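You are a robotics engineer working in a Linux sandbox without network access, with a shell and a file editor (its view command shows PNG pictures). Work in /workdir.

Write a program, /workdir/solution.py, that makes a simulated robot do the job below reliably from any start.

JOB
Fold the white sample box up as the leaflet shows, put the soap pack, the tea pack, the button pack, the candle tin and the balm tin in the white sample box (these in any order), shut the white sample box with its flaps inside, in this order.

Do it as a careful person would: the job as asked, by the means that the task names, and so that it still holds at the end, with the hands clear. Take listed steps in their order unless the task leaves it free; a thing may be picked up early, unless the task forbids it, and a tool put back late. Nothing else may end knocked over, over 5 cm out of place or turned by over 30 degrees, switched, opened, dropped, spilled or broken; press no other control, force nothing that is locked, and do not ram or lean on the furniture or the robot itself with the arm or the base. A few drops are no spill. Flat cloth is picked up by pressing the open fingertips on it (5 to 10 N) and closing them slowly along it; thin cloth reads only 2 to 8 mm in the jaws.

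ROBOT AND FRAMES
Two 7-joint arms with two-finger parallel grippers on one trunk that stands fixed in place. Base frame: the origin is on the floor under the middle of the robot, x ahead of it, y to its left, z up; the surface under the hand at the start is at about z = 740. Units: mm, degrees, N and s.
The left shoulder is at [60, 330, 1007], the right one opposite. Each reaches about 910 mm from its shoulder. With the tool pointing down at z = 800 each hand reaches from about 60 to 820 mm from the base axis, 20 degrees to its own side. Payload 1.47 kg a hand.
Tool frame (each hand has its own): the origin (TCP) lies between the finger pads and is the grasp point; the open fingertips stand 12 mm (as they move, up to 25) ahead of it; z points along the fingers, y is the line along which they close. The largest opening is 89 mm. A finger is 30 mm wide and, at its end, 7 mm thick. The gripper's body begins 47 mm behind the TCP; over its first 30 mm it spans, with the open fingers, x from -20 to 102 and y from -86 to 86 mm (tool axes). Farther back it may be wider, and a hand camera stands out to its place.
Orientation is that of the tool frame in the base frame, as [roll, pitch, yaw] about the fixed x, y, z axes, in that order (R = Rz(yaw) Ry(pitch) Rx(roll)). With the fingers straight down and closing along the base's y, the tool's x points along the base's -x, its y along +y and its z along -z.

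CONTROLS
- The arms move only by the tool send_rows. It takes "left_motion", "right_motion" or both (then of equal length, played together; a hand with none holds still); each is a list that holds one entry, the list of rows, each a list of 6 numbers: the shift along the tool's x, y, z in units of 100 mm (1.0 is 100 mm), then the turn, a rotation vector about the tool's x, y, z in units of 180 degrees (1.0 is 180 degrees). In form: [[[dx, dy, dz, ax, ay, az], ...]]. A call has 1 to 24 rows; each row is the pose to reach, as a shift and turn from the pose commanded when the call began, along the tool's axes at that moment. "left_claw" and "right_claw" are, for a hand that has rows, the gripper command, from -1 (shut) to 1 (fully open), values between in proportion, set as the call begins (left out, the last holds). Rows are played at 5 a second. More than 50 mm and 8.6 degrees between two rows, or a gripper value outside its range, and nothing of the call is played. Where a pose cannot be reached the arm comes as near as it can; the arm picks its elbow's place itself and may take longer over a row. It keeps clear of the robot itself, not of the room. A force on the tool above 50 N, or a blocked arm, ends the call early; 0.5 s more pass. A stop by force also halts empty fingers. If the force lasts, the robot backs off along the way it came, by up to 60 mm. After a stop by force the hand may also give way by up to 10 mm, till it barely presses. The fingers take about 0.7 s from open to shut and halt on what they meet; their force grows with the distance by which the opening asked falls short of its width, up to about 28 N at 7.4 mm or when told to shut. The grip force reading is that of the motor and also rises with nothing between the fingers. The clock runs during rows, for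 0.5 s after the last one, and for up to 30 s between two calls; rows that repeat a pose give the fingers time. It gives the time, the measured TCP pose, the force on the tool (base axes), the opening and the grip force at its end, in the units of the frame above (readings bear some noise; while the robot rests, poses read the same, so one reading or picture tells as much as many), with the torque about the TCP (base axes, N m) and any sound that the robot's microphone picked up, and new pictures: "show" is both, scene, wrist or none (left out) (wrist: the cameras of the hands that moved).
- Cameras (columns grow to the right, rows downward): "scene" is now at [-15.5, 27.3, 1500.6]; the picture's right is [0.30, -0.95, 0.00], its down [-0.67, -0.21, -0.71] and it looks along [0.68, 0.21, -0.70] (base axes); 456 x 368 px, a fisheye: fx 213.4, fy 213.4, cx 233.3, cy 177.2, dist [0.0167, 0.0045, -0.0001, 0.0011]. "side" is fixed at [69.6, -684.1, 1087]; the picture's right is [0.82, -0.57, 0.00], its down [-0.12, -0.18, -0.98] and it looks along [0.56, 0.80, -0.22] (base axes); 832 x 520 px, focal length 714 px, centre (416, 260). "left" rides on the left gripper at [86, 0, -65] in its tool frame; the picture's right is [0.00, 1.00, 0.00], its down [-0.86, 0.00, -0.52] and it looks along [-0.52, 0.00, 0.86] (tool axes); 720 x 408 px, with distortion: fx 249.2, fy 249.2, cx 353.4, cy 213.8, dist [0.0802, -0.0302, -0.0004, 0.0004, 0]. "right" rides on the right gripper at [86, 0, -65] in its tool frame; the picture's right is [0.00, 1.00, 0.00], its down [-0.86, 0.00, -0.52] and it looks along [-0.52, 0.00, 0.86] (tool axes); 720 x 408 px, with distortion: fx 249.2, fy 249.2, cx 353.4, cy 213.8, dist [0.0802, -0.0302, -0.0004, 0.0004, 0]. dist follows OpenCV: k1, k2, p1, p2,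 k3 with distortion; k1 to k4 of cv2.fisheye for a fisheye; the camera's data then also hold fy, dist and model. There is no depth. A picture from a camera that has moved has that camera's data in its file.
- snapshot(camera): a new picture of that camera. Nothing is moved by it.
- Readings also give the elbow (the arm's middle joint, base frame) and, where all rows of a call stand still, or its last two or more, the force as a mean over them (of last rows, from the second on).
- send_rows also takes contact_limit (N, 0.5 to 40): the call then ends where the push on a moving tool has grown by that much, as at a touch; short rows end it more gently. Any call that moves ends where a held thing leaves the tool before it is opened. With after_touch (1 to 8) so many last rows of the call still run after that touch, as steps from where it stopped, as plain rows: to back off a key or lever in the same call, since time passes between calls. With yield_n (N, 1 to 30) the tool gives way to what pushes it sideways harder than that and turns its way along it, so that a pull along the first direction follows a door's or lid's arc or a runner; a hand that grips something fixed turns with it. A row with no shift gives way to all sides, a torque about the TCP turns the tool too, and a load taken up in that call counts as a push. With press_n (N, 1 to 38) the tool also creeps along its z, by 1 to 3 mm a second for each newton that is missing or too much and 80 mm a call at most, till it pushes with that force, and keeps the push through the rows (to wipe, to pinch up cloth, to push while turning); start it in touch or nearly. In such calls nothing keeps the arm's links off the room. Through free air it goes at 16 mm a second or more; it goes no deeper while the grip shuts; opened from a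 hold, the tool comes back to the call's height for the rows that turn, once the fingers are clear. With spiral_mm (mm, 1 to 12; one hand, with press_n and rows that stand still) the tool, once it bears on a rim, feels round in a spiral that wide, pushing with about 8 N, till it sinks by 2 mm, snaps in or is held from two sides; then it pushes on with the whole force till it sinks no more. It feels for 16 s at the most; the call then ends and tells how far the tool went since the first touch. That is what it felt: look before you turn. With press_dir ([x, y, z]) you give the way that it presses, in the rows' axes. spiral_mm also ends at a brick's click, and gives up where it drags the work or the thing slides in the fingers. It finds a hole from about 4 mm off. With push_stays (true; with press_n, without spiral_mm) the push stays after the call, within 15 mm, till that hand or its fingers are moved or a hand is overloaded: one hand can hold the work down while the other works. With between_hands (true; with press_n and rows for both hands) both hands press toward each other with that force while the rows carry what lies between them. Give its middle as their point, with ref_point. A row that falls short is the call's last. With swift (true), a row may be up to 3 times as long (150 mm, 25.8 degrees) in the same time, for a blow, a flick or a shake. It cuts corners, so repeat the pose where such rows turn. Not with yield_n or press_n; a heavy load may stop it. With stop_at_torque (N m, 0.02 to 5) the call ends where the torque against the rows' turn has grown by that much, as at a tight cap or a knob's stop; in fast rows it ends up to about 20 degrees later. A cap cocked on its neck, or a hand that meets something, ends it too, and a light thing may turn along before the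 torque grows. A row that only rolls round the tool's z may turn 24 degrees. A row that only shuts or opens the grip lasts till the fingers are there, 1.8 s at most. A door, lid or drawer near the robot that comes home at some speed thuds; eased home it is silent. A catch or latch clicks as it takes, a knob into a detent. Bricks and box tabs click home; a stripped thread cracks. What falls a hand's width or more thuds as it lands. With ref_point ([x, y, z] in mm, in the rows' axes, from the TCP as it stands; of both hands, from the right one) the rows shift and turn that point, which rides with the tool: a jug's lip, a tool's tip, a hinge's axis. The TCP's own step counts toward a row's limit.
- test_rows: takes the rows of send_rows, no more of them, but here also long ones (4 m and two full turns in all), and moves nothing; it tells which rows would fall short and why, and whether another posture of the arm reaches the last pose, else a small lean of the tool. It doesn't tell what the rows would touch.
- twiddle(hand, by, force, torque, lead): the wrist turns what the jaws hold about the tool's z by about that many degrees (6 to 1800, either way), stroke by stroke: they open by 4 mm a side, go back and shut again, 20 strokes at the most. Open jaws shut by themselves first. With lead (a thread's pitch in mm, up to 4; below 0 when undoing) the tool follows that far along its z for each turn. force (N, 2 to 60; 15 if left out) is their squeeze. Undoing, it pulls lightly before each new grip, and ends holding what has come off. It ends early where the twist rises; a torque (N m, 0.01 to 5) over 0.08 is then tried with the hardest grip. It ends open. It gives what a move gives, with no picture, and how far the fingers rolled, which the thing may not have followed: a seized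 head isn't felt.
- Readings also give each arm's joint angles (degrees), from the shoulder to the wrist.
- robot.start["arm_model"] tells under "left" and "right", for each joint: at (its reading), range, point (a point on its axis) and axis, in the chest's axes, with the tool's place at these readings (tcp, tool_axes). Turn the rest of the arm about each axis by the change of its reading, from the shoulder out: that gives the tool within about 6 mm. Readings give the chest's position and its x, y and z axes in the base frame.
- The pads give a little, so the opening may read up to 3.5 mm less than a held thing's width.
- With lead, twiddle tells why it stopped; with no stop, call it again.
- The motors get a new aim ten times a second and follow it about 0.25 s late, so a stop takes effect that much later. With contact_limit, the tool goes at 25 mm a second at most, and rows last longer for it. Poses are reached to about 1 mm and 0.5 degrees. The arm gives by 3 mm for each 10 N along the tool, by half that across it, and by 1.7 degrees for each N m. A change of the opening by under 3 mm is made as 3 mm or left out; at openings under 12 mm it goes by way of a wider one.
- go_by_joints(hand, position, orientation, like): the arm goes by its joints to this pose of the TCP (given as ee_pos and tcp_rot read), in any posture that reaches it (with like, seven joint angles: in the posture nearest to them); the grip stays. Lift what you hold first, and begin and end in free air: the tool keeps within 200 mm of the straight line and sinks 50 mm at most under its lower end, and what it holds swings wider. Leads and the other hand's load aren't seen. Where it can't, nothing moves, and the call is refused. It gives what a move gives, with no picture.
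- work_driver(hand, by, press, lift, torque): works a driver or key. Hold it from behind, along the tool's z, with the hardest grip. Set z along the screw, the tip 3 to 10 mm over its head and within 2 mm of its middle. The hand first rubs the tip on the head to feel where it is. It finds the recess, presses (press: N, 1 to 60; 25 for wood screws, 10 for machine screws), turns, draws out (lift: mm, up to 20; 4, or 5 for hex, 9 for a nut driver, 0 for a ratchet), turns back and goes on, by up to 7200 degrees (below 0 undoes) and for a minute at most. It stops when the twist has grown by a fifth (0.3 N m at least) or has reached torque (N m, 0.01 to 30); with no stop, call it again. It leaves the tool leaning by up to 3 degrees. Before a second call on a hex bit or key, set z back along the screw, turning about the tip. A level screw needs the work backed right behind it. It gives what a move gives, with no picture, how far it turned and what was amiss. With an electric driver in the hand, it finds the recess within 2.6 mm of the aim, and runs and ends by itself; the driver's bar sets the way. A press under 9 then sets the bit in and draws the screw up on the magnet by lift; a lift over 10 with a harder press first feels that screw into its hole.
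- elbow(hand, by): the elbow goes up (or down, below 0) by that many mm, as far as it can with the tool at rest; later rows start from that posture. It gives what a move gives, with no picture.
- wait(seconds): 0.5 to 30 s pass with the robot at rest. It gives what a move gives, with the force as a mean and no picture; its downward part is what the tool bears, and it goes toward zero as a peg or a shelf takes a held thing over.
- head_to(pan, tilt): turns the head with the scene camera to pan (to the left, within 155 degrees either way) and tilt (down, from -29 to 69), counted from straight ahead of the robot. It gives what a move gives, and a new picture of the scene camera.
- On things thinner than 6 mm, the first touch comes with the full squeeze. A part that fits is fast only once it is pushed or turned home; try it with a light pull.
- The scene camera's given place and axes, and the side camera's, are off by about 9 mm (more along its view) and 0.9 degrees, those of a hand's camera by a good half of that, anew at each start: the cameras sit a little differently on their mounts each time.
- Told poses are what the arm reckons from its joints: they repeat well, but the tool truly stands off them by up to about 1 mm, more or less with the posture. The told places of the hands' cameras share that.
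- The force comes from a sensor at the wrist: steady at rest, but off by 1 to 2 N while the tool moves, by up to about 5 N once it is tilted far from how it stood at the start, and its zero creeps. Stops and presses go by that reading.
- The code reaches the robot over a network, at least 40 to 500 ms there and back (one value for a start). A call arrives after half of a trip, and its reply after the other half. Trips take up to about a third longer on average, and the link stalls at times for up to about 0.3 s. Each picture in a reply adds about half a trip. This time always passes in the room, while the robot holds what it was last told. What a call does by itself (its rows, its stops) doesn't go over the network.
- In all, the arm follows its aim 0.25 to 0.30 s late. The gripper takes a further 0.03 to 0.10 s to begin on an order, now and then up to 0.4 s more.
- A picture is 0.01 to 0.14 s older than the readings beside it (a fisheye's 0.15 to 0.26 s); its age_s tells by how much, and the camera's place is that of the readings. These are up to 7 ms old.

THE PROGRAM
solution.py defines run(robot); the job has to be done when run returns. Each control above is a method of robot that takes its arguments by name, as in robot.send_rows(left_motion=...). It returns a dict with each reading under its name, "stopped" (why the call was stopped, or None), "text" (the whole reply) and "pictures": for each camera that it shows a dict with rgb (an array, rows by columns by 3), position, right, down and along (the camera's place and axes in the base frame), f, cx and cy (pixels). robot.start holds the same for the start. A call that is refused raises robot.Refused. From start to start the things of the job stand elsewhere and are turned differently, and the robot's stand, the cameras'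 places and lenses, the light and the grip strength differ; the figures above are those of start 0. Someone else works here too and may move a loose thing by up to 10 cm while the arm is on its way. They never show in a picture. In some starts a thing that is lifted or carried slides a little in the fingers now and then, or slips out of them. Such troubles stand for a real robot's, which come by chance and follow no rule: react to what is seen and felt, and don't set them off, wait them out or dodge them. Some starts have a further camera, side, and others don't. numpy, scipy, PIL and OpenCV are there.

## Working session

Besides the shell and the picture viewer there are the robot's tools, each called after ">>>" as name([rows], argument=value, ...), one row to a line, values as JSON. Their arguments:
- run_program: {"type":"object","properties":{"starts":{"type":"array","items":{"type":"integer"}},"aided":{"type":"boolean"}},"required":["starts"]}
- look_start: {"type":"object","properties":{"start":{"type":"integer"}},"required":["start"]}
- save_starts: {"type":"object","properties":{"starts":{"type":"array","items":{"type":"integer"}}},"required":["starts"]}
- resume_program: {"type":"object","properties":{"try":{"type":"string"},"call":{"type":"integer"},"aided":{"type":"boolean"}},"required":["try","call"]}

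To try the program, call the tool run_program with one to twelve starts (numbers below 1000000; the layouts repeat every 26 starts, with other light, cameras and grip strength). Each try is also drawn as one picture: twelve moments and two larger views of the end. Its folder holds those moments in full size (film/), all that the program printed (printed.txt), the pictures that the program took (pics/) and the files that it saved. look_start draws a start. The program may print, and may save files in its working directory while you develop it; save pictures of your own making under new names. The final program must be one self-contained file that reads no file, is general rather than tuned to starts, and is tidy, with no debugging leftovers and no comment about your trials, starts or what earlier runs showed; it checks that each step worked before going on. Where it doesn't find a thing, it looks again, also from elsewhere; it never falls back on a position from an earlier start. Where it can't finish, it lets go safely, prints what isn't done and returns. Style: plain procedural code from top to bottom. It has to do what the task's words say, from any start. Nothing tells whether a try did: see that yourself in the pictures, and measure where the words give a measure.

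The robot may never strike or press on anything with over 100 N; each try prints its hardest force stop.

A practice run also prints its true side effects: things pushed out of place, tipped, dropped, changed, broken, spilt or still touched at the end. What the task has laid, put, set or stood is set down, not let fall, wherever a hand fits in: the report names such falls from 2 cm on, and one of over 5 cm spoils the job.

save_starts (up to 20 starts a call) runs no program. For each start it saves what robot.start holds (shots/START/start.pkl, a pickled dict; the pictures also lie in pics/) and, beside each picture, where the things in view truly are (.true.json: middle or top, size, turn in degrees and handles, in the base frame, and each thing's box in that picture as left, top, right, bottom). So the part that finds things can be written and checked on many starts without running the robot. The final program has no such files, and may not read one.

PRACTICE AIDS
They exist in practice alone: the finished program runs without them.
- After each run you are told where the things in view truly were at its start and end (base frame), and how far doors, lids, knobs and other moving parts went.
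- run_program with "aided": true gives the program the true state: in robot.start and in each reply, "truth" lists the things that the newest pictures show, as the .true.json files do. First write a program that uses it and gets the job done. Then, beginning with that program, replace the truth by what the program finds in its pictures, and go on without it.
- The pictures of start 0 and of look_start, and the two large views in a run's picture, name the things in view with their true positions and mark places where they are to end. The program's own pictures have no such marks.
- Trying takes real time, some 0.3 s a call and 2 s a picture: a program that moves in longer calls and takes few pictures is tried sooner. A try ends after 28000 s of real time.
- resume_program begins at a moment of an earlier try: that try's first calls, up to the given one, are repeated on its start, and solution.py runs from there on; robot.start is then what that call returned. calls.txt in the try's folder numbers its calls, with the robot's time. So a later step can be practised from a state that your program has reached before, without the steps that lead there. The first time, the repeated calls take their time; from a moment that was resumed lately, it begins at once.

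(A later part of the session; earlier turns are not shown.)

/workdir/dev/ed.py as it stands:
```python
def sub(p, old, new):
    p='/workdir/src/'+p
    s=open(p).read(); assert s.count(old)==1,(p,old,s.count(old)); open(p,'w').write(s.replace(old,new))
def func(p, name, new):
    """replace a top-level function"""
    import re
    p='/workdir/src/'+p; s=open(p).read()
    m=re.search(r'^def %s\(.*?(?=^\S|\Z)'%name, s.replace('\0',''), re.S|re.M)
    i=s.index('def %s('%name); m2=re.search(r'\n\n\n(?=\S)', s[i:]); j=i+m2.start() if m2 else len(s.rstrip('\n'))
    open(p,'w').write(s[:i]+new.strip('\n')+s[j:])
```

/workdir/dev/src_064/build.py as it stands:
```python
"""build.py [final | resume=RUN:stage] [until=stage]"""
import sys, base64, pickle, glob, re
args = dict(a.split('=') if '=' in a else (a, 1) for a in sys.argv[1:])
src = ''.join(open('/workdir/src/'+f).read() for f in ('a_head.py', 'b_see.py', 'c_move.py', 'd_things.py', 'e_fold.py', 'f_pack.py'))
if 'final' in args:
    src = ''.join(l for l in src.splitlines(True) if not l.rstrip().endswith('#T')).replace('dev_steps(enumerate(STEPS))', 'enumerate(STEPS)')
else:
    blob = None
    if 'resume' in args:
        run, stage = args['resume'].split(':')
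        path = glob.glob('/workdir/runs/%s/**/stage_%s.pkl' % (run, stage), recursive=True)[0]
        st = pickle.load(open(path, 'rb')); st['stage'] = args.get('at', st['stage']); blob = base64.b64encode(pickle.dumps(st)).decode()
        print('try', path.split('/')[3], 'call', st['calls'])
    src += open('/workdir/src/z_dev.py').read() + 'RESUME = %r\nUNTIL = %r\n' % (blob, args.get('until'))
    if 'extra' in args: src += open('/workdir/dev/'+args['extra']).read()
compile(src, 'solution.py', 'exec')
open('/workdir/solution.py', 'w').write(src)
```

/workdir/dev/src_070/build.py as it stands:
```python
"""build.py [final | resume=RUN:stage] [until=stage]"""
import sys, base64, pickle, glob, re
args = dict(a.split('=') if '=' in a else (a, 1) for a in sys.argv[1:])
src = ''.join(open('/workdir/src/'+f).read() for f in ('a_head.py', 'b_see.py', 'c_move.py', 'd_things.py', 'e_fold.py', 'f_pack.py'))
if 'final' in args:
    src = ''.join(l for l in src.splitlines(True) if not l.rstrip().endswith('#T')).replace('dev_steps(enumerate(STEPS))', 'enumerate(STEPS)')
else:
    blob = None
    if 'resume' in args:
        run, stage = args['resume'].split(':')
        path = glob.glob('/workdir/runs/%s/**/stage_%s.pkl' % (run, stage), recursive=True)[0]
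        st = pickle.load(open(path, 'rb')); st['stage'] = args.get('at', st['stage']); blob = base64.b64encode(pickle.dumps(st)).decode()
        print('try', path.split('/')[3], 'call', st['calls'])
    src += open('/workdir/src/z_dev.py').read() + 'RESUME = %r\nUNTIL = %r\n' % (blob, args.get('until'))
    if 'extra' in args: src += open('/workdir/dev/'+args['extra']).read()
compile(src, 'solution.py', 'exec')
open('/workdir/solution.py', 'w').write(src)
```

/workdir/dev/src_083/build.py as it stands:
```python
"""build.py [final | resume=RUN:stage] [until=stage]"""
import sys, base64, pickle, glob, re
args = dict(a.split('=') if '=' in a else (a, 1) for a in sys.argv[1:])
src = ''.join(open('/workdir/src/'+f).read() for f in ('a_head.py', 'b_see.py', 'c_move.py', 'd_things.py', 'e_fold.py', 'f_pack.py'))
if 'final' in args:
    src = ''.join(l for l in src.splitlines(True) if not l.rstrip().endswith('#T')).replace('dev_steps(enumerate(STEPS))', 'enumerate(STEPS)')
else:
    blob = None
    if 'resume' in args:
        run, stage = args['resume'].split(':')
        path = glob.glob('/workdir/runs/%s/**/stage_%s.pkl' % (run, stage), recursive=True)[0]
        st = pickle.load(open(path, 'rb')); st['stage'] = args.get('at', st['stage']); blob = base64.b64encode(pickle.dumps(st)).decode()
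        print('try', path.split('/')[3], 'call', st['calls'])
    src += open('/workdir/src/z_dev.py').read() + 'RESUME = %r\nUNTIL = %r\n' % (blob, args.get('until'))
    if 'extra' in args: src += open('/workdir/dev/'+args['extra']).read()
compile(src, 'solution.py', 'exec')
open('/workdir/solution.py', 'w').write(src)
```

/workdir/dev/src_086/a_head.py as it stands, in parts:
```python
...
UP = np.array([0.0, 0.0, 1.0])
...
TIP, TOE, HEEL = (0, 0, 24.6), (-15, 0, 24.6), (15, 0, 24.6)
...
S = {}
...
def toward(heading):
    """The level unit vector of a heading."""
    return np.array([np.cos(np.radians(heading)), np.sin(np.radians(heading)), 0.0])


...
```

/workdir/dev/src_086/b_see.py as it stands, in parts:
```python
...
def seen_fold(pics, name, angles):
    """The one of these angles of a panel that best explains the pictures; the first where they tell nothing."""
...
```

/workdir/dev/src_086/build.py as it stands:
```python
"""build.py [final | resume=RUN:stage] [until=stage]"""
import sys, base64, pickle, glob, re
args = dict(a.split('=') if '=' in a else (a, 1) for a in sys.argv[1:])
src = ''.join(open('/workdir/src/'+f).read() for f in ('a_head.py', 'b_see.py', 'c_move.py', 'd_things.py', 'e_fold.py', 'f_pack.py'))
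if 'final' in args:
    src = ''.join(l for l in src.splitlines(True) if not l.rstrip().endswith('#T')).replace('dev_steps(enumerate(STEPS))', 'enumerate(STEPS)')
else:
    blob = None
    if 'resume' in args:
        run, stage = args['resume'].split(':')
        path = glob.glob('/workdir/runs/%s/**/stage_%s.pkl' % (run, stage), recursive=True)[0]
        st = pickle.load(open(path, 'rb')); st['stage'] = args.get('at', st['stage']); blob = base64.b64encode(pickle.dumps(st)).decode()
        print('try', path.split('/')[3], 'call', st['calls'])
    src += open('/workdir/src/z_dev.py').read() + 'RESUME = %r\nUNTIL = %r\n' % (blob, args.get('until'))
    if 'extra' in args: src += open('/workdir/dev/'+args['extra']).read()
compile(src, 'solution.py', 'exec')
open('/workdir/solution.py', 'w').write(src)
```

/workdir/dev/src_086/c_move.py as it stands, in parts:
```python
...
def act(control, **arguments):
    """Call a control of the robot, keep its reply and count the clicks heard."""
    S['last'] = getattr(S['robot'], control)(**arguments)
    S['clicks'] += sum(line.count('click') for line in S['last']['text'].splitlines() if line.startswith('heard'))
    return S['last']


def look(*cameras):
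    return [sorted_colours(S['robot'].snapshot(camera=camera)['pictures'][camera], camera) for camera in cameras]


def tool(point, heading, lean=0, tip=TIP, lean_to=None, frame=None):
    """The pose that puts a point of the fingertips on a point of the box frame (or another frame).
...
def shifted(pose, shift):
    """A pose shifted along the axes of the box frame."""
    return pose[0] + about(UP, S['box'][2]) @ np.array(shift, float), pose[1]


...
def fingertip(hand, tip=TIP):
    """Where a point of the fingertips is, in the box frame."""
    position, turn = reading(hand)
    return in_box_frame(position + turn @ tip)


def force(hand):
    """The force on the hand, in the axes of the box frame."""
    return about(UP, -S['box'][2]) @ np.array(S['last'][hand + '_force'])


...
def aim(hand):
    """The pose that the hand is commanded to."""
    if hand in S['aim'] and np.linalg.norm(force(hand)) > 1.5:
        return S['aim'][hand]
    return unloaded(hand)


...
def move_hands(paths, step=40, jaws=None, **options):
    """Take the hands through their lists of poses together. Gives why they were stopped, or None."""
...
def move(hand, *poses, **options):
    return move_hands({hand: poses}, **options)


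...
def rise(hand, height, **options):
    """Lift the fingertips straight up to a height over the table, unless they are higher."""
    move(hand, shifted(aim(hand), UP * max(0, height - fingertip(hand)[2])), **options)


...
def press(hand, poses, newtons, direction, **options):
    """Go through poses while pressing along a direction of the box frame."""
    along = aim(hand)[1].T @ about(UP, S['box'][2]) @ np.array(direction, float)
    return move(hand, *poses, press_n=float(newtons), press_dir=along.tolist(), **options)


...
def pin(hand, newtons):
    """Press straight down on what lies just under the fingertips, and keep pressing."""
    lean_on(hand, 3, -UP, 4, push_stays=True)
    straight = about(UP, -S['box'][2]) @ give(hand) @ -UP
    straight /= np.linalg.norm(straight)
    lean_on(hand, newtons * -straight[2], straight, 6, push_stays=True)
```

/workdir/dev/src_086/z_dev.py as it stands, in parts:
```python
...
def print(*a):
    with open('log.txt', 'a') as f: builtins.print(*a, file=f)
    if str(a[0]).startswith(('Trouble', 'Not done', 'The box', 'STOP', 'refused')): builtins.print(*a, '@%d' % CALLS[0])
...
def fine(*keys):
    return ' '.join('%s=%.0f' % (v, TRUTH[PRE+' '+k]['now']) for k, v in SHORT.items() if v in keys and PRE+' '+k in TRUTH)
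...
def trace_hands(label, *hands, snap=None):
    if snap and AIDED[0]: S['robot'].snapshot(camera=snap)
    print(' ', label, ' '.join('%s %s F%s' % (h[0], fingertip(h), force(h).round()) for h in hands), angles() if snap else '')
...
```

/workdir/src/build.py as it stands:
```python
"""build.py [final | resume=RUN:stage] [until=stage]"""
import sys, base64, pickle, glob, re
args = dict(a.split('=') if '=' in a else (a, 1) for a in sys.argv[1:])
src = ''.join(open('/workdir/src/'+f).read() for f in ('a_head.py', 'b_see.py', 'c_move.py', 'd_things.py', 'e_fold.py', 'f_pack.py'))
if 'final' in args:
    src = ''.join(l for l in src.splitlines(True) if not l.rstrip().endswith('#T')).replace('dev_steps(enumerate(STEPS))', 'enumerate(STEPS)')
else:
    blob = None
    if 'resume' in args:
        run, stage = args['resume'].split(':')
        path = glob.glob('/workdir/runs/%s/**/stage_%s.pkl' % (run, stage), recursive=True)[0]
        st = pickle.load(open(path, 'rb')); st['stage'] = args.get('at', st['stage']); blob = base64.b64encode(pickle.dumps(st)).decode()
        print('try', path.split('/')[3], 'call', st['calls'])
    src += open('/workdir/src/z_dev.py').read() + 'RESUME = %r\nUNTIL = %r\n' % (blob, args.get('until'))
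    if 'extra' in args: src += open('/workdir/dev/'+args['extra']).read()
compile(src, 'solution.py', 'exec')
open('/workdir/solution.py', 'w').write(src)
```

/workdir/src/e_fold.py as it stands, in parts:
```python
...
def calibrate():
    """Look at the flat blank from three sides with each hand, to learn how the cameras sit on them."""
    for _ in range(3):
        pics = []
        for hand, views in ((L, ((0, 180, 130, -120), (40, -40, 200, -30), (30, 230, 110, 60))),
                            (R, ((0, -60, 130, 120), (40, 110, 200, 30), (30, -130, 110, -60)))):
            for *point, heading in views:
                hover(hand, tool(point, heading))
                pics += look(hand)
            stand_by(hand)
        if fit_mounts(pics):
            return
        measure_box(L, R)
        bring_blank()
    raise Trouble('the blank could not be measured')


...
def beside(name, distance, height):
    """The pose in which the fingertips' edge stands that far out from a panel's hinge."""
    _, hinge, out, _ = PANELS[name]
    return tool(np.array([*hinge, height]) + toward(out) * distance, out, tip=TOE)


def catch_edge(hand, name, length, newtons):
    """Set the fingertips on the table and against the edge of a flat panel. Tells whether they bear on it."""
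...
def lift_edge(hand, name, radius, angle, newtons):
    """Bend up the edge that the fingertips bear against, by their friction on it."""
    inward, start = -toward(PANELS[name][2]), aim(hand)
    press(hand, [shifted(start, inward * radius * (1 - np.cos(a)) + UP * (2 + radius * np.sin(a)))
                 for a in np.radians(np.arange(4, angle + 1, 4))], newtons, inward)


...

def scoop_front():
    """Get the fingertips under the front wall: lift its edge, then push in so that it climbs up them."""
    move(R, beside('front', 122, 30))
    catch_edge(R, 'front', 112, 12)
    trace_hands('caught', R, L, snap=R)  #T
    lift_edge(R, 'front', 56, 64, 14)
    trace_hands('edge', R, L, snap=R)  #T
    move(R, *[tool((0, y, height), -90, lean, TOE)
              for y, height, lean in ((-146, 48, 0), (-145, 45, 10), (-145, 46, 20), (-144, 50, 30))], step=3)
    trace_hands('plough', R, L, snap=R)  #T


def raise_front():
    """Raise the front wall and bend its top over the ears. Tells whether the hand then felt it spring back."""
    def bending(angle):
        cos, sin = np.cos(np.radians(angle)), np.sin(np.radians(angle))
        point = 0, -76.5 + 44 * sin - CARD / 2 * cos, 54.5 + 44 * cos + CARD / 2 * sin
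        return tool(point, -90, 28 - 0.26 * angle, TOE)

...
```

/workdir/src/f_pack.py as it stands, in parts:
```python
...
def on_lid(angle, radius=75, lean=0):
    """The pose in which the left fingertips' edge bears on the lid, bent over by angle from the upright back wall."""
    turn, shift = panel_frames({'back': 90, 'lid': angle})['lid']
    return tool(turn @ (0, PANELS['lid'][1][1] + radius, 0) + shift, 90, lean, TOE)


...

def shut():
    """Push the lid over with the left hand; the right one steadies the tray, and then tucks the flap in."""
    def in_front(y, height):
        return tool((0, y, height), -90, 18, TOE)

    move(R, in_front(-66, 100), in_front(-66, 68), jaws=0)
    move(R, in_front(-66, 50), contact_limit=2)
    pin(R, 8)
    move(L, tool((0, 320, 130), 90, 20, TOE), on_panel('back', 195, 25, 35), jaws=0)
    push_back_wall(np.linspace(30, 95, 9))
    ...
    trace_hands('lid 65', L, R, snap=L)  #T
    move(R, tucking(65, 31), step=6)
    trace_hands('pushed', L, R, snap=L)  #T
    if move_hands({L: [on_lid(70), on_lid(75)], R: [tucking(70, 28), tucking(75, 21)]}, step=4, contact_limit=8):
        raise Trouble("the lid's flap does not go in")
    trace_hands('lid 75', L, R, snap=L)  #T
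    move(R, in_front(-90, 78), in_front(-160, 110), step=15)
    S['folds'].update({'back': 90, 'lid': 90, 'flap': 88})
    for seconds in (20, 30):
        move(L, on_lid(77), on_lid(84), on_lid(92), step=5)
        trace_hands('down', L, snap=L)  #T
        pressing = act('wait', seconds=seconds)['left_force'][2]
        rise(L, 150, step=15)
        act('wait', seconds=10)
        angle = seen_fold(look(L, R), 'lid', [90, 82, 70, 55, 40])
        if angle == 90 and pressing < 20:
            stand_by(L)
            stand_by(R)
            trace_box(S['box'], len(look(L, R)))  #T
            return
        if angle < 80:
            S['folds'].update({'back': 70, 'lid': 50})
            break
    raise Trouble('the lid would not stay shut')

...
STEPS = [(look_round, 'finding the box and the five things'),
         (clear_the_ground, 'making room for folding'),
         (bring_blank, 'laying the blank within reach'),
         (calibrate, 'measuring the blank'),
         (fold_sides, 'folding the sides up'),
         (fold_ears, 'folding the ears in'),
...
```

```bash
cd /workdir; cp -r src dev/src_090; cat dev/ed.py; cat dev/x_scoop.py | head -40; cat > dev/x_lift.py <<'EOF'

def fold_front():
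    move_hands({L: [tool((0, 45, z), 90, 20, HEEL) for z in (90, 7)],
                R: [beside('front', 125, z) for z in (90, 85)]}, step=30, jaws=0)
    pin(L, 28)
    move(R, beside('front', 122, 30))
    catch_edge(R, 'front', 112, 12)
    inward, start = -toward(-90), aim(R)
    last = np.zeros(3)
    for a, n in PLAN:
        a = np.radians(a)
        now = inward * 56 * (1 - np.cos(a)) + UP * (2 + 56 * np.sin(a))
        press(R, [shifted(aim(R), now - last)], n, inward, step=4, push_stays=False)
        last = now
        S['robot'].snapshot(camera=R)
        print('a %.0f' % np.degrees(a), fingertip(R, TOE), force(R), fine('FW', 'WT', 'IW'))
STEPS[7] = (fold_front, '')
PLAN = [(a, 14) for a in range(4, 65, 6)]
EOF
cd src; python3 build.py resume=091_start98:fold_front until=fold_front extra=x_lift.py
```

```text
def sub(p, old, new):
    p='/workdir/src/'+p
    s=open(p).read(); assert s.count(old)==1,(p,old,s.count(old)); open(p,'w').write(s.replace(old,new))
def func(p, name, new):
    """replace a top-level function"""
    import re
    p='/workdir/src/'+p; s=open(p).read()
    m=re.search(r'^def %s\(.*?(?=^\S|\Z)'%name, s.replace('\0',''), re.S|re.M)
    i=s.index('def %s('%name); m2=re.search(r'\n\n\n(?=\S)', s[i:]); j=i+m2.start() if m2 else len(s.rstrip('\n'))
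    open(p,'w').write(s[:i]+new.strip('\n')+s[j:])

def fold_front():
    move_hands({L: [tool((0, 45, z), 90, 20, HEEL) for z in (90, 7)], R: [beside('front', 125, z) for z in (90, 85)]}, step=30, jaws=0)
    pin(L, 28)
    print(raise_front())
STEPS[7] = (fold_front, 'x')
try 091_start98 call 236
```

>>> resume_program(try="091_start98", call=236, aided=true)

```text
start 98: the program ran to its end; ended at 510 s after 31 calls; force stops 0; side effects: sample box is still touched; sample box inner is still touched; picture: runs/097_start98/film.png
truly, at the start (base frame, mm): white sample box middle [644.0, 177.0, 741.0], turned 21.0 degrees; soap pack middle [541.0, -59.0, 749.0], turned -9.0 degrees; white sample box inside top [643.0, 178.0, 743.0], turned 21.0 degrees; tea pack middle [739.0, -214.0, 749.0], turned 103.0 degrees; button pack middle [777.0, -21.0, 748.0], turned 60.0 degrees; candle tin middle [733.0, -104.0, 749.0], turned 44.0 degrees; balm tin middle [639.0, -105.0, 749.0], turned -160.0 degrees; white sample box left side middle [538.0, 136.0, 741.0], turned to -0.0 degrees (shut 90.0, open 0.0); white sample box left back ear middle [501.0, 232.0, 741.0], turned to 0.0 degrees (shut 90.0, open 0.0); white sample box left front ear middle [575.0, 40.0, 741.0], turned to -0.0 degrees (shut 90.0, open 0.0); white sample box left lid wing middle [475.0, 331.0, 741.0], turned to 0.0 degrees (shut 90.0, open 0.0); white sample box back wall middle [607.0, 273.0, 741.0], turned to -0.0 degrees (shut 90.0, open 0.0); white sample box front wall middle [681.0, 80.0, 741.0], turned to -0.0 degrees (shut 90.0, open 0.0); white sample box lid middle [571.0, 365.0, 741.0], turned to 0.0 degrees (shut 90.0, open 0.0); white sample box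 wall top middle [692.0, 53.0, 741.0], turned to -0.0 degrees (shut 90.0, open 0.0); white sample box inner wall middle [702.0, 25.0, 741.0], turned to -0.0 degrees (shut 90.0, open 0.0)
truly, at the end (base frame, mm): white sample box middle [476.0, 29.0, 741.0], turned 2.0 degrees; soap pack middle [567.0, -397.0, 749.0], turned -46.0 degrees; white sample box inside top [476.0, 30.0, 743.0], turned 2.0 degrees; tea pack middle [471.0, -395.0, 749.0], turned 84.0 degrees; button pack middle [686.0, -303.0, 748.0], turned 38.0 degrees; candle tin middle [365.0, -399.0, 749.0], turned 14.0 degrees; balm tin middle [683.0, -398.0, 749.0], turned 175.0 degrees; white sample box inner wall middle [480.0, -105.0, 773.0], turned to 77.9 degrees (shut 90.0, open 0.0); white sample box left back ear middle [416.0, 101.0, 769.0], turned to 89.0 degrees (shut 90.0, open 0.0); white sample box right back ear middle [532.0, 104.0, 769.0], turned to 88.9 degrees (shut 90.0, open 0.0); white sample box wall top middle [480.0, -104.0, 746.0], turned to 12.9 degrees (shut 90.0, open 0.0); white sample box back wall middle [473.0, 132.0, 741.0], turned to 0.2 degrees (shut 90.0, open 0.0); white sample box front wall middle [479.0, -74.0, 743.0], turned to 4.1 degrees (shut 90.0, open 0.0); white sample box left side middle [389.0, 26.0, 768.0], turned to 88.3 degrees (shut 90.0, open 0.0); white sample box right side middle [563.0, 31.0, 768.0], turned to 87.9 degrees (shut 90.0, open 0.0); white sample box left front ear middle [420.0, -47.0, 769.0], turned to 87.6 degrees (shut 90.0, open 0.0)
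truly, parts that move: white sample box left side turns from 90 (shut) to 0 (open) degrees: -0 at the start, -0 to 147.7 on the way, 88.3 at the end; white sample box left back ear turns from 90 (shut) to 0 (open) degrees: 0 at the start, -31.5 to 152.7 on the way, 89 at the end; white sample box left front ear turns from 90 (shut) to 0 (open) degrees: -0 at the start, -31.6 to 150.1 on the way, 87.6 at the end; white sample box left lid wing turns from 90 (shut) to 0 (open) degrees: 0 at the start, 0 to 0.1 on the way, 0 at the end; white sample box back wall turns from 90 (shut) to 0 (open) degrees: -0 at the start, -0 to 0.3 on the way, 0.2 at the end; white sample box front wall turns from 90 (shut) to 0 (open) degrees: -0 at the start, -0.1 to 4.1 on the way, 4.1 at the end; white sample box lid turns from 90 (shut) to 0 (open) degrees: 0 at the start, -0.1 to 0 on the way, 0 at the end; white sample box wall top turns from 90 (shut) to 0 (open) degrees: -0 at the start, -0 to 15.4 on the way, 12.9 at the end
The box is folded, packed and shut. @267
```

```bash
cd /workdir/runs; cat $(ls -d */ | tail -1)log.txt
```

```text
== fold_front @236 t=482 cpu 1
  good 0.98
  touched r [   0.6 -208.5   -0.3] F[-0.  1.  4.] 
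  leant r [   0.9 -199.3   -0.1] F[ -1. -12.   7.] 
a 4 [   0.6 -183.     3.1] [  1.4 -10.1   0.6] FW=1 WT=0 IW=0
a 10 [   0.1 -181.8    8.7] [  1.1 -12.5   1.2] FW=2 WT=3 IW=2
a 16 [   0.3 -180.4   14.6] [  0.6 -12.7   2. ] FW=2 WT=6 IW=6
a 22 [   0.4 -177.6   20.8] [  0.9 -13.    3.1] FW=-0 WT=11 IW=11
a 28 [   0.6 -174.9   26.3] [  0.1 -12.8   4.3] FW=-0 WT=15 IW=15
a 34 [   0.6 -171.2   32.2] [ -0.9 -12.4   6.2] FW=-0 WT=15 IW=22
a 40 [   1.2 -164.7   38.5] [ 0.3 -7.8  5.7] FW=-0 WT=15 IW=34
a 46 [   1.1 -158.4   42.8] [-1.4 -8.3  9.3] FW=-0 WT=14 IW=43
a 52 [   1.3 -149.    47.8] [-1.7 -5.4 10. ] FW=-0 WT=12 IW=58
a 58 [   1.2 -138.7   50.8] [ 0.8 -2.3  6. ] FW=-0 WT=12 IW=70
a 64 [  -0.2 -127.5   50.9] [ 0.2 -1.3  2.1] FW=4 WT=13 IW=78
== end @267 t=510 cpu 1
The box is folded, packed and shut.
```

```bash
cd /workdir; cat > dev/x_lift.py <<'EOF'

def fold_front():
    move_hands({L: [tool((0, 45, z), 90, 20, HEEL) for z in (90, 7)],
                R: [beside('front', 125, z) for z in (90, 85)]}, step=30, jaws=0)
    pin(L, 28)
    move(R, beside('front', 122, 30))
    catch_edge(R, 'front', 112, 12)
    inward, start = -toward(-90), aim(R)
    last = np.zeros(3)
    for y, z, n in PLAN:
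        now = inward * y + UP * z
        press(R, [shifted(aim(R), now - last)], n, inward, step=4, push_stays=False)
        last = now
        S['robot'].snapshot(camera=R)
        print('n %.0f' % n, fingertip(R, TOE), force(R), fine('FW', 'WT', 'IW'))
STEPS[7] = (fold_front, '')
PLAN = [(0, 6, 12), (0, 12, 7), (0.5, 18, 6), (1.5, 24, 6), (3, 30, 6), (5, 35, 6), (7, 40, 6), (8, 40, 9), (9, 40, 12), (12, 42, 14), (17, 46, 14), (23, 50, 14)]
EOF
cd src; python3 build.py resume=091_start98:fold_front until=fold_front extra=x_lift.py; grep "== fold_front" ../runs/091_start99/log.txt
```

```text
try 091_start98 call 236
== fold_front @214 t=478 cpu 20
```

>>> resume_program(try="091_start98", call=236, aided=true)

```text
start 98: the program ran to its end; ended at 511 s after 33 calls; force stops 0; side effects: sample box is still touched; sample box inner is still touched; picture: runs/098_start98/film.png
truly, at the start (base frame, mm): white sample box middle [644.0, 177.0, 741.0], turned 21.0 degrees; soap pack middle [541.0, -59.0, 749.0], turned -9.0 degrees; white sample box inside top [643.0, 178.0, 743.0], turned 21.0 degrees; tea pack middle [739.0, -214.0, 749.0], turned 103.0 degrees; button pack middle [777.0, -21.0, 748.0], turned 60.0 degrees; candle tin middle [733.0, -104.0, 749.0], turned 44.0 degrees; balm tin middle [639.0, -105.0, 749.0], turned -160.0 degrees; white sample box left side middle [538.0, 136.0, 741.0], turned to -0.0 degrees (shut 90.0, open 0.0); white sample box left back ear middle [501.0, 232.0, 741.0], turned to 0.0 degrees (shut 90.0, open 0.0); white sample box left front ear middle [575.0, 40.0, 741.0], turned to -0.0 degrees (shut 90.0, open 0.0); white sample box left lid wing middle [475.0, 331.0, 741.0], turned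 to 0.0 degrees (shut 90.0, open 0.0); white sample box back wall middle [607.0, 273.0, 741.0], turned to -0.0 degrees (shut 90.0, open 0.0); white sample box front wall middle [681.0, 80.0, 741.0], turned to -0.0 degrees (shut 90.0, open 0.0); white sample box lid middle [571.0, 365.0, 741.0], turned to 0.0 degrees (shut 90.0, open 0.0); white sample box wall top middle [692.0, 53.0, 741.0], turned to -0.0 degrees (shut 90.0, open 0.0); white sample box inner wall middle [702.0, 25.0, 741.0], turned to -0.0 degrees (shut 90.0, open 0.0)
truly, at the end (base frame, mm): white sample box middle [475.0, 27.0, 741.0], turned 2.0 degrees; soap pack middle [567.0, -397.0, 749.0], turned -46.0 degrees; white sample box inside top [475.0, 28.0, 743.0], turned 2.0 degrees; tea pack middle [471.0, -395.0, 749.0], turned 84.0 degrees; button pack middle [686.0, -303.0, 748.0], turned 38.0 degrees; candle tin middle [365.0, -399.0, 749.0], turned 14.0 degrees; white sample box inner wall middle [480.0, -117.0, 770.0], turned to 31.4 degrees (shut 90.0, open 0.0); white sample box left back ear middle [415.0, 99.0, 769.0], turned to 89.0 degrees (shut 90.0, open 0.0); white sample box right back ear middle [531.0, 102.0, 769.0], turned to 88.9 degrees (shut 90.0, open 0.0); white sample box back wall middle [472.0, 130.0, 741.0], turned to 0.2 degrees (shut 90.0, open 0.0); white sample box wall top middle [479.0, -106.0, 744.0], turned to 39.1 degrees (shut 90.0, open 0.0); white sample box left side middle [388.0, 24.0, 768.0], turned to 88.4 degrees (shut 90.0, open 0.0); white sample box right side middle [563.0, 29.0, 768.0], turned to 87.9 degrees (shut 90.0, open 0.0); white sample box front wall middle [479.0, -77.0, 741.0], turned to -0.1 degrees (shut 90.0, open 0.0); white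 sample box right front ear middle [536.0, -46.0, 769.0], turned to 88.0 degrees (shut 90.0, open 0.0); white sample box left front ear middle [420.0, -49.0, 769.0], turned to 87.6 degrees (shut 90.0, open 0.0)
truly, parts that move: white sample box left side turns from 90 (shut) to 0 (open) degrees: -0 at the start, -0 to 88.4 on the way, 88.4 at the end; white sample box left back ear turns from 90 (shut) to 0 (open) degrees: 0 at the start, 0 to 89 on the way, 89 at the end; white sample box left front ear turns from 90 (shut) to 0 (open) degrees: -0 at the start, -0 to 87.7 on the way, 87.6 at the end; white sample box left lid wing turns from 90 (shut) to 0 (open) degrees: 0 at the start, 0 to 0.1 on the way, 0.1 at the end; white sample box back wall turns from 90 (shut) to 0 (open) degrees: -0 at the start, -0 to 0.2 on the way, 0.2 at the end; white sample box front wall turns from 90 (shut) to 0 (open) degrees: -0 at the start, -0.1 to 10.6 on the way, -0.1 at the end; white sample box lid turns from 90 (shut) to 0 (open) degrees: 0 at the start, 0 to 0 on the way, 0 at the end; white sample box wall top turns from 90 (shut) to 0 (open) degrees: -0 at the start, -0 to 39.1 on the way, 39.1 at the end
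The box is folded, packed and shut. @269
```

```bash
cd /workdir/runs; cat $(ls -d */ | tail -1)log.txt
```

```text
== fold_front @236 t=482 cpu 1
  good 0.75
  touched r [   0.3 -207.9   -0.3] F[0. 1. 4.] 
  leant r [   0.6 -200.2   -0.2] F[ -1. -12.   7.] 
n 12 [   0.3 -183.7    2.3] [ 1.3 -7.8  0.4] FW=1 WT=0 IW=0
n 7 [   0.3 -183.     9.2] [ 0.9 -7.   0.5] FW=3 WT=2 IW=2
n 6 [   0.3 -182.2   15.4] [ 0.9 -4.7  0.4] FW=5 WT=3 IW=3
n 6 [   0.4 -181.1   20.9] [ 0.6 -6.1  1. ] FW=6 WT=6 IW=5
n 6 [   0.4 -179.3   27.5] [ 1.1 -5.1  1.3] FW=8 WT=7 IW=6
n 6 [   0.4 -177.5   32.7] [ 0.7 -4.7  1.4] FW=9 WT=9 IW=8
n 6 [   0.2 -175.5   37.8] [ 0.9 -4.7  1.6] FW=11 WT=10 IW=9
n 9 [   0.4 -174.8   37.9] [ 0.8 -7.6  2.9] FW=9 WT=12 IW=11
n 12 [   0.4 -173.4   38.2] [-0.3 -8.7  3.6] FW=7 WT=15 IW=14
n 14 [   0.5 -167.    40.2] [-0.5 -7.2  4.5] FW=-0 WT=27 IW=19
n 14 [   0.8 -158.3   46. ] [ 0.  -5.9  5.9] FW=-0 WT=35 IW=23
n 14 [   1.  -149.    50.7] [-1.3 -4.8  7.6] FW=-0 WT=39 IW=31
== end @269 t=511 cpu 1
The box is folded, packed and shut.
```

```bash
cd /workdir/src; grep "== fold_front" ../runs/088_start{83,86,91}/log.txt; python3 build.py resume=088_start83:fold_front until=fold_front extra=x_lift.py
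```

```text
../runs/088_start83/log.txt:== fold_front @262 t=559 cpu 22
../runs/088_start86/log.txt:== fold_front @253 t=612 cpu 23
../runs/088_start91/log.txt:== fold_front @223 t=482 cpu 19
try 088_start83 call 262
```

>>> resume_program(try="088_start83", call=262, aided=true)

```text
start 83: the program ran to its end; ended at 593 s after 33 calls; force stops 0; side effects: sample box is still touched; sample box inner is still touched; picture: runs/099_start83/film.png
truly, at the start (base frame, mm): white sample box middle [531.0, 154.0, 741.0], turned 108.0 degrees; soap pack middle [646.0, -57.0, 749.0], turned -172.0 degrees; white sample box inside top [530.0, 153.0, 743.0], turned 108.0 degrees; tea pack middle [596.0, -143.0, 749.0], turned 158.0 degrees; button pack middle [511.0, -82.0, 748.0], turned -158.0 degrees; candle tin middle [501.0, -165.0, 749.0], turned -128.0 degrees; balm tin middle [681.0, -164.0, 749.0], turned 131.0 degrees; white sample box back wall middle [433.0, 121.0, 741.0], turned to -0.0 degrees (shut 90.0, open 0.0); white sample box right back ear middle [398.0, 229.0, 741.0], turned to 0.0 degrees (shut 90.0, open 0.0); white sample box lid middle [340.0, 91.0, 741.0], turned to 0.0 degrees (shut 90.0, open 0.0); white sample box left back ear middle [470.0, 14.0, 741.0], turned to 0.0 degrees (shut 90.0, open 0.0); white sample box right side middle [496.0, 261.0, 741.0], turned to -0.0 degrees (shut 90.0, open 0.0); white sample box right lid wing middle [305.0, 187.0, 741.0], turned to 0.0 degrees (shut 90.0, open 0.0); white sample box left side middle [567.0, 46.0, 741.0], turned to -0.0 degrees (shut 90.0, open 0.0); white sample box left lid wing middle [369.0, -7.0, 741.0], turned to 0.0 degrees (shut 90.0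, open 0.0); white sample box front wall middle [629.0, 186.0, 741.0], turned to -0.0 degrees (shut 90.0, open 0.0)
truly, at the end (base frame, mm): white sample box middle [471.0, 27.0, 741.0], turned -4.0 degrees; soap pack middle [368.0, -399.0, 749.0], turned 151.0 degrees; white sample box inside top [471.0, 29.0, 743.0], turned -4.0 degrees; tea pack middle [689.0, -299.0, 749.0], turned 142.0 degrees; button pack middle [469.0, -399.0, 748.0], turned 163.0 degrees; candle tin middle [568.0, -399.0, 749.0], turned -156.0 degrees; balm tin middle [688.0, -399.0, 749.0], turned 109.0 degrees; white sample box inner wall middle [460.0, -114.0, 778.0], turned to 17.1 degrees (shut 90.0, open 0.0); white sample box left back ear middle [419.0, 105.0, 769.0], turned to 90.1 degrees (shut 90.0, open 0.0); white sample box right back ear middle [534.0, 97.0, 769.0], turned to 89.1 degrees (shut 90.0, open 0.0); white sample box back wall middle [479.0, 130.0, 741.0], turned to 0.2 degrees (shut 90.0, open 0.0); white sample box wall top middle [461.0, -103.0, 751.0], turned to 46.3 degrees (shut 90.0, open 0.0); white sample box front wall middle [463.0, -75.0, 745.0], turned to 7.1 degrees (shut 90.0, open 0.0); white sample box left side middle [384.0, 34.0, 768.0], turned to 88.4 degrees (shut 90.0, open 0.0); white sample box right side middle [558.0, 21.0, 768.0], turned to 88.5 degrees (shut 90.0, open 0.0); white sample box left front ear middle [408.0, -42.0, 769.0], turned to 88.2 degrees (shut 90.0, open 0.0)
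truly, parts that move: white sample box back wall turns from 90 (shut) to 0 (open) degrees: -0 at the start, -0.1 to 0.2 on the way, 0.2 at the end; white sample box right back ear turns from 90 (shut) to 0 (open) degrees: 0 at the start, -32.3 to 151.8 on the way, 89.1 at the end; white sample box lid turns from 90 (shut) to 0 (open) degrees: 0 at the start, -0.1 to 0 on the way, 0 at the end; white sample box left back ear turns from 90 (shut) to 0 (open) degrees: 0 at the start, -31.6 to 153.8 on the way, 90.1 at the end; white sample box right side turns from 90 (shut) to 0 (open) degrees: -0 at the start, -0 to 147.9 on the way, 88.5 at the end; white sample box right lid wing turns from 90 (shut) to 0 (open) degrees: 0 at the start, 0 to 0.1 on the way, 0.1 at the end; white sample box left side turns from 90 (shut) to 0 (open) degrees: -0 at the start, -0 to 147.7 on the way, 88.4 at the end; white sample box left lid wing turns from 90 (shut) to 0 (open) degrees: 0 at the start, 0 to 0.1 on the way, 0 at the end
The box is folded, packed and shut. @295
```

```bash
cd /workdir/runs; cat $(ls -d */ | tail -1)log.txt; cd ../src;  python3 build.py resume=088_start91:fold_front until=fold_front extra=x_lift.py
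```

```text
== fold_front @262 t=560 cpu 1
  good 0.48
  touched r [   0.2 -208.2    0. ] F[-1.  1.  3.] 
  leant r [  -0.1 -200.8    0. ] F[ -1. -11.   7.] 
n 12 [  -1.  -184.2    2.7] [-0.8 -8.6  0.7] FW=1 WT=0 IW=0
n 7 [  -0.7 -183.6    9.8] [-0.1 -6.5  0.5] FW=3 WT=2 IW=2
n 6 [  -0.8 -182.7   15.7] [-0.1 -5.5  0.7] FW=5 WT=4 IW=3
n 6 [  -1.  -181.7   21.7] [-0.9 -4.9  0.7] FW=7 WT=5 IW=4
n 6 [  -0.6 -179.9   27.8] [-0.2 -5.2  1. ] FW=8 WT=7 IW=6
n 6 [  -0.6 -177.8   33.4] [-0.6 -5.6  1.4] FW=10 WT=9 IW=8
n 6 [  -0.5 -176.    38.3] [-1.1 -5.3  1.4] FW=11 WT=10 IW=9
n 9 [  -0.6 -175.1   38.7] [-1.7 -7.7  2.6] FW=10 WT=11 IW=11
n 12 [  -0.4 -174.1   38.6] [-0.3 -9.1  3.6] FW=8 WT=14 IW=13
n 14 [  -0.4 -168.4   41.2] [ 0.  -7.3  4. ] FW=1 WT=27 IW=18
n 14 [  -0.3 -158.8   46.2] [-0.  -4.2  3. ] FW=1 WT=40 IW=18
n 14 [  -0.4 -147.5   48.8] [-0.7 -2.3  1.8] FW=7 WT=46 IW=17
== end @295 t=592 cpu 1
The box is folded, packed and shut.
try 088_start91 call 223
```

>>> resume_program(try="088_start91", call=223, aided=true)

```text
start 91: the program ran to its end; ended at 517 s after 33 calls; force stops 0; side effects: sample box is still touched; sample box inner is still touched; picture: runs/100_start91/film.png
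truly, at the start (base frame, mm): white sample box middle [572.0, 226.0, 741.0], turned 23.0 degrees; soap pack middle [571.0, -132.0, 749.0], turned -89.0 degrees; white sample box inside top [572.0, 228.0, 743.0], turned 23.0 degrees; tea pack middle [385.0, -4.0, 749.0], turned 68.0 degrees; button pack middle [723.0, -194.0, 748.0], turned 101.0 degrees; candle tin middle [442.0, -200.0, 749.0], turned 79.0 degrees; balm tin middle [685.0, -106.0, 749.0], turned -69.0 degrees; white sample box left side middle [468.0, 182.0, 741.0], turned to -0.0 degrees (shut 90.0, open 0.0); white sample box left back ear middle [428.0, 277.0, 741.0], turned to 0.0 degrees (shut 90.0, open 0.0); white sample box left front ear middle [508.0, 88.0, 741.0], turned to -0.0 degrees (shut 90.0, open 0.0); white sample box back wall middle [532.0, 321.0, 741.0], turned to -0.0 degrees (shut 90.0, open 0.0); white sample box left lid wing middle [399.0, 375.0, 741.0], turned to 0.0 degrees (shut 90.0, open 0.0); white sample box front wall middle [613.0, 131.0, 741.0], turned to -0.0 degrees (shut 90.0, open 0.0); white sample box wall top middle [624.0, 103.0, 741.0], turned to -0.0 degrees (shut 90.0, open 0.0); white sample box lid middle [494.0, 411.0, 741.0], turned to 0.0 degrees (shut 90.0, open 0.0); white sample box inner wall middle [636.0, 76.0, 741.0], turned to -0.0 degrees (shut 90.0, open 0.0)
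truly, at the end (base frame, mm): white sample box middle [470.0, 24.0, 741.0], turned -3.0 degrees; soap pack middle [371.0, -402.0, 749.0], turned -123.0 degrees; white sample box inside top [470.0, 26.0, 743.0], turned -3.0 degrees; tea pack middle [470.0, -401.0, 749.0], turned 14.0 degrees; button pack middle [690.0, -298.0, 748.0], turned 92.0 degrees; candle tin middle [569.0, -401.0, 749.0], turned 52.0 degrees; balm tin middle [687.0, -400.0, 749.0], turned -95.0 degrees; white sample box inner wall middle [463.0, -120.0, 770.0], turned to 18.0 degrees (shut 90.0, open 0.0); white sample box left back ear middle [415.0, 100.0, 769.0], turned to 90.6 degrees (shut 90.0, open 0.0); white sample box right back ear middle [531.0, 95.0, 768.0], turned to 89.2 degrees (shut 90.0, open 0.0); white sample box back wall middle [475.0, 128.0, 741.0], turned to 0.2 degrees (shut 90.0, open 0.0); white sample box wall top middle [464.0, -107.0, 744.0], turned to 48.2 degrees (shut 90.0, open 0.0); white sample box left side middle [383.0, 28.0, 768.0], turned to 88.0 degrees (shut 90.0, open 0.0); white sample box right side middle [557.0, 21.0, 768.0], turned to 88.8 degrees (shut 90.0, open 0.0); white sample box front wall middle [465.0, -79.0, 741.0], turned to -0.1 degrees (shut 90.0, open 0.0); white sample box right front ear middle [524.0, -53.0, 769.0], turned to 87.4 degrees (shut 90.0, open 0.0)
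truly, parts that move: white sample box left side turns from 90 (shut) to 0 (open) degrees: -0 at the start, -0 to 147 on the way, 88 at the end; white sample box left back ear turns from 90 (shut) to 0 (open) degrees: 0 at the start, -28.2 to 153.9 on the way, 90.6 at the end; white sample box left front ear turns from 90 (shut) to 0 (open) degrees: -0 at the start, -28.3 to 151.3 on the way, 88.7 at the end; white sample box back wall turns from 90 (shut) to 0 (open) degrees: -0 at the start, -0 to 0.2 on the way, 0.2 at the end; white sample box left lid wing turns from 90 (shut) to 0 (open) degrees: 0 at the start, 0 to 0.1 on the way, 0 at the end; white sample box front wall turns from 90 (shut) to 0 (open) degrees: -0 at the start, -0.1 to 11.1 on the way, -0.1 at the end; white sample box wall top turns from 90 (shut) to 0 (open) degrees: -0 at the start, -0 to 48.2 on the way, 48.2 at the end; white sample box lid turns from 90 (shut) to 0 (open) degrees: 0 at the start, -0.1 to 0 on the way, -0 at the end
The box is folded, packed and shut. @256
```

```bash
cd /workdir/runs; cat $(ls -d */ | tail -1)log.txt
```

```text
== fold_front @223 t=482 cpu 1
  good 1.28
  touched r [   0.8 -209.    -0.3] F[-1. -0.  5.] 
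  leant r [   1.7 -199.9   -0.5] F[ -2. -11.   9.] 
n 12 [   1.  -183.8    2.5] [ 0.8 -8.2  0.2] FW=1 WT=0 IW=0
n 7 [   0.7 -183.     9.2] [ 1.  -6.9  0.7] FW=3 WT=2 IW=2
n 6 [   0.6 -182.3   15.3] [ 0.3 -5.1  0.3] FW=5 WT=3 IW=3
n 6 [   0.7 -180.9   21.2] [ 1.  -5.4  0.8] FW=7 WT=5 IW=4
n 6 [   0.7 -179.5   27.1] [ 0.6 -5.8  1.2] FW=8 WT=7 IW=6
n 6 [   0.6 -177.6   32.3] [ 0.4 -5.1  1.1] FW=10 WT=8 IW=7
n 6 [   0.6 -176.1   36.5] [ 0.4 -5.3  1.2] FW=11 WT=9 IW=8
n 9 [   0.8 -175.3   37.4] [ 0.5 -7.1  2.1] FW=11 WT=10 IW=9
n 12 [   0.8 -174.1   37.9] [-1.2 -9.2  3. ] FW=8 WT=13 IW=12
n 14 [   1.  -168.9   40.2] [-0.7 -8.5  3.9] FW=2 WT=24 IW=17
n 14 [   1.3 -160.9   44.5] [-0.6 -6.5  4.7] FW=-0 WT=37 IW=18
n 14 [   1.3 -151.3   50.2] [-1.5 -6.   6.4] FW=-0 WT=48 IW=18
== end @256 t=516 cpu 1
The box is folded, packed and shut.
```

```bash
cd /workdir/dev; python3 - <<'EOF'
from ed import *
func('e_fold.py', 'scoop_front', '''
def scoop_front():
    """Get the fingertips under the front wall: lift its edge, then push in so that it climbs up them.

    The push is light, so that the whole wall rises a little: then it gives at the lower of its top's two creases.
    """
    move(R, beside('front', 122, 30))
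    catch_edge(R, 'front', 112, 12)
    trace_hands('caught', R, L, snap=R)  #T
    lift_edge(R, 'front', 56, 4, 14)
    lift_edge(R, 'front', 92, 20, 6)
    trace_hands('arch', R, L, snap=R)  #T
    move(R, *[tool((0, y, height), -90, tip=TOE) for y, height in ((-168, 43), (-159, 52), (-148, 58))], step=3)
    trace_hands('edge', R, L, snap=R)  #T
    move(R, *[tool((0, y, height), -90, lean, TOE)
              for y, height, lean in ((-146, 48, 0), (-145, 45, 10), (-145, 46, 20), (-144, 50, 30))], step=3)
    trace_hands('plough', R, L, snap=R)  #T
''')
sub('f_pack.py', '''    for seconds in (20, 30):
        move(L, on_lid(77), on_lid(84), on_lid(92), step=5)
        trace_hands('down', L, snap=L)  #T
        pressing = act('wait', seconds=seconds)['left_force'][2]
        rise(L, 150, step=15)
        act('wait', seconds=10)
        angle = seen_fold(look(L, R), 'lid', [90, 82, 70, 55, 40])
        if angle == 90 and pressing < 20:
''', '''    for _ in range(3):
        pressing = press_lid_home()
        angle = seen_fold(look(L, R), 'lid', [90, 82, 70, 55, 40])
        if angle == 90 and pressing < 20:
''')
sub('f_pack.py', '''def shut():
''', '''def press_lid_home():
    """Press the lid down till its crease has set, and let go of it. Gives the force that this took.

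    Only friction holds the lid. So it is first drawn back to where the back wall rests, and then let go slowly.
    """
    move(L, on_lid(77), on_lid(84), on_lid(92), step=5)
    trace_hands('down', L, snap=L)  #T
    pressing = act('wait', seconds=20)['left_force'][2]
    move(L, on_lid(92, 70), step=1)
    trace_hands('drawn back', L, snap=L)  #T
    rise(L, 72, step=0.7)
    rise(L, 150, step=15)
    act('wait', seconds=10)
    return pressing


def shut():
''')
EOF
cd ../src; python3 build.py resume=091_start98:fold_front until=fold_front
```

```text
try 091_start98 call 236
```

>>> resume_program(try="091_start98", call=236, aided=true)

```text
start 98: the program ran to its end; ended at 615 s after 88 calls; force stops 0; side effects: none; picture: runs/101_start98/film.png
truly, at the start (base frame, mm): white sample box middle [644.0, 177.0, 741.0], turned 21.0 degrees; soap pack middle [541.0, -59.0, 749.0], turned -9.0 degrees; white sample box inside top [643.0, 178.0, 743.0], turned 21.0 degrees; tea pack middle [739.0, -214.0, 749.0], turned 103.0 degrees; button pack middle [777.0, -21.0, 748.0], turned 60.0 degrees; candle tin middle [733.0, -104.0, 749.0], turned 44.0 degrees; balm tin middle [639.0, -105.0, 749.0], turned -160.0 degrees; white sample box left side middle [538.0, 136.0, 741.0], turned to -0.0 degrees (shut 90.0, open 0.0); white sample box left back ear middle [501.0, 232.0, 741.0], turned to 0.0 degrees (shut 90.0, open 0.0); white sample box left front ear middle [575.0, 40.0, 741.0], turned to -0.0 degrees (shut 90.0, open 0.0); white sample box left lid wing middle [475.0, 331.0, 741.0], turned to 0.0 degrees (shut 90.0, open 0.0); white sample box back wall middle [607.0, 273.0, 741.0], turned to -0.0 degrees (shut 90.0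, open 0.0); white sample box front wall middle [681.0, 80.0, 741.0], turned to -0.0 degrees (shut 90.0, open 0.0); white sample box lid middle [571.0, 365.0, 741.0], turned to 0.0 degrees (shut 90.0, open 0.0); white sample box wall top middle [692.0, 53.0, 741.0], turned to -0.0 degrees (shut 90.0, open 0.0); white sample box inner wall middle [702.0, 25.0, 741.0], turned to -0.0 degrees (shut 90.0, open 0.0)
truly, at the end (base frame, mm): white sample box middle [471.0, 23.0, 742.0], turned 2.0 degrees; soap pack middle [567.0, -397.0, 749.0], turned -46.0 degrees; white sample box inside top [470.0, 25.0, 743.0], turned 2.0 degrees; tea pack middle [471.0, -395.0, 749.0], turned 84.0 degrees; button pack middle [686.0, -303.0, 748.0], turned 38.0 degrees; candle tin middle [365.0, -399.0, 749.0], turned 14.0 degrees; balm tin middle [683.0, -398.0, 749.0], turned 175.0 degrees; white sample box wall top middle [473.0, -51.0, 794.0], turned to 90.5 degrees (shut 90.0, open 0.0); white sample box right front ear middle [530.0, -49.0, 768.0], turned to 89.6 degrees (shut 90.0, open 0.0); white sample box lid middle [464.0, 224.0, 742.0], turned to 0.1 degrees (shut 90.0, open 0.0); white sample box front wall middle [473.0, -54.0, 768.0], turned to 89.5 degrees (shut 90.0, open 0.0); white sample box inner wall middle [473.0, -47.0, 768.0], turned to 88.7 degrees (shut 90.0, open 0.0); white sample box lid flap middle [461.0, 317.0, 742.0], turned to -0.0 degrees (shut 90.0, open 0.0); white sample box back wall middle [467.0, 126.0, 742.0], turned to -0.2 degrees (shut 90.0, open 0.0); white sample box right lid wing middle [566.0, 230.0, 742.0], turned to 0.0 degrees (shut 90.0, open 0.0); white sample box left lid wing middle [362.0, 224.0, 742.0], turned to 0.1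 degrees (shut 90.0, open 0.0)
truly, parts that move: white sample box left side turns from 90 (shut) to 0 (open) degrees: -0 at the start, -0 to 90.2 on the way, 89.7 at the end; white sample box left back ear turns from 90 (shut) to 0 (open) degrees: 0 at the start, 0 to 89 on the way, 88.4 at the end; white sample box left front ear turns from 90 (shut) to 0 (open) degrees: -0 at the start, -0 to 90.8 on the way, 89.6 at the end; white sample box left lid wing turns from 90 (shut) to 0 (open) degrees: 0 at the start, 0 to 0.1 on the way, 0.1 at the end; white sample box back wall turns from 90 (shut) to 0 (open) degrees: -0 at the start, -1.3 to 0.2 on the way, -0.2 at the end; white sample box front wall turns from 90 (shut) to 0 (open) degrees: -0 at the start, -0.1 to 90 on the way, 89.5 at the end; white sample box lid turns from 90 (shut) to 0 (open) degrees: 0 at the start, -0.3 to 0.1 on the way, 0.1 at the end; white sample box wall top turns from 90 (shut) to 0 (open) degrees: -0 at the start, -0 to 97.4 on the way, 90.5 at the end
STOP @297 stopped in row 3 (right hand): the held thing left the tool; the commanded pose is now the measured one @297
The box is folded, packed and shut. @324
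```

```bash
cd /workdir/runs; cat $(ls -d */ | tail -1)log.txt
```

```text
== fold_front @236 t=482 cpu 1
  good 0.54
  touched r [   0.4 -208.5   -0.3] F[-1.  1.  5.] 
  leant r [   0.9 -200.2   -0.2] F[  0. -12.   6.] 
  caught r [   0.9 -200.2   -0.2] F[  0. -12.   6.] l [ 0.9 31.6  8.1] F[-4. -1. 29.] LS=88 RS=88 LF=88 RF=88 LB=89 RB=89
  arch r [   0.4 -191.6   37.1] F[ 1. -3.  1.] l [ 1.1 33.1  8.1] F[-4.  1. 30.] FW=12 WT=8 IW=7
  edge r [   0.9 -162.3   58.9] F[1. 1. 0.] l [ 1.1 33.2  8.1] F[-3.  1. 30.] FW=0 WT=17 IW=-2
  plough r [   0.9 -155.9   43.1] F[1. 1. 0.] l [ 1.2 33.2  8.1] F[-3.  1. 29.] 
  up r [ -0.4 -91.5  88.1] F[1. 1. 1.] l [ 1.3 33.2  8.1] F[-3.  1. 29.] 
  bent r [  0.1 -48.   55.9] F[1. 1. 1.] l [ 1.4 33.2  8.1] F[-3.  1. 29.] 
box [474.3  26.6   1.7] 0.82 err [ 0.3 -0.4 -0.3]  @265
  good 0.46
  touched r [  -0.2 -208.2   -0.2] F[0. 1. 4.] 
  leant r [   0.5 -198.9   -0.2] F[ -1. -12.   8.] 
  caught r [   0.5 -198.9   -0.2] F[ -1. -12.   8.] l [ 0.4 32.3  8.3] F[-3. -1. 29.] 
  arch r [  -0.4 -182.4   37.5] F[1. 0. 0.] l [ 0.5 33.1  8.1] F[-3. -0. 29.] FW=9 WT=32 IW=6
  edge r [   0.  -163.1   58. ] F[ 0. -2.  1.] l [ 0.6 33.2  8.1] F[-3. -0. 30.] FW=12 WT=47 IW=11
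  plough r [  -0.2 -156.5   41.7] F[-0. -0. -0.] l [ 0.6 33.2  8.1] F[-3.  0. 30.] FW=14 WT=45 IW=7
  up r [  0.7 -90.8  88.6] F[ 1. -0.  2.] l [ 0.7 33.2  8.1] F[-3. -0. 30.] FW=63
  bent r [  1.2 -46.8  59.6] F[-0.  1.  5.] l [ 0.7 33.2  8.1] F[-3. -0. 30.] LF=89 FW=83 WT=81 IW=10
  roll 54 r [  0.2 -55.4  49.6] F[2. 1. 3.] RF=89 FW=87 WT=78 IW=7
  roll 51 r [ -0.3 -54.1  41.1] F[1. 2. 3.] LF=91 RF=92 WT=89 IW=10
  roll 46 r [ -0.2 -55.7  33.9] F[1. 1. 4.] LS=90 RS=90 RF=90 WT=97 IW=16
STOP @297 stopped in row 3 (right hand): the held thing left the tool; the commanded pose is now the measured one
  roll 39 r [  0.8 -57.1  28.7] F[-1.  2.  5.] IW=31
  roll 30 r [  1.9 -61.6  24.2] F[0. 2. 6.] LF=90 FW=89 IW=48
  roll 21 r [  2.  -65.8  22.5] F[2. 2. 4.] IW=62
  drawn 16.3 r [  1.9 -71.4  12.2] F[1. 1. 3.] WT=75 IW=96
  drawn 9.1 r [  1.8 -70.9  14.6] F[1. 2. 0.] FW=90 WT=70 IW=110
  pinched 9.1 r [  2.1 -70.9  12. ] F[-0.  1.  5.] 
  >> heard: click, click @317
  top r [  0.9 -70.7  56.7] F[1. 1. 1.] 
  pressed 2 r [  2.2 -71.7  55.3] F[-2.  3. 28.] WT=90 IW=89 BW=-1
box [470.9  22.2   1.8] 0.98 err [-0.1 -0.8 -0.2]  @324
== end @324 t=615 cpu 2
The box is folded, packed and shut.
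```

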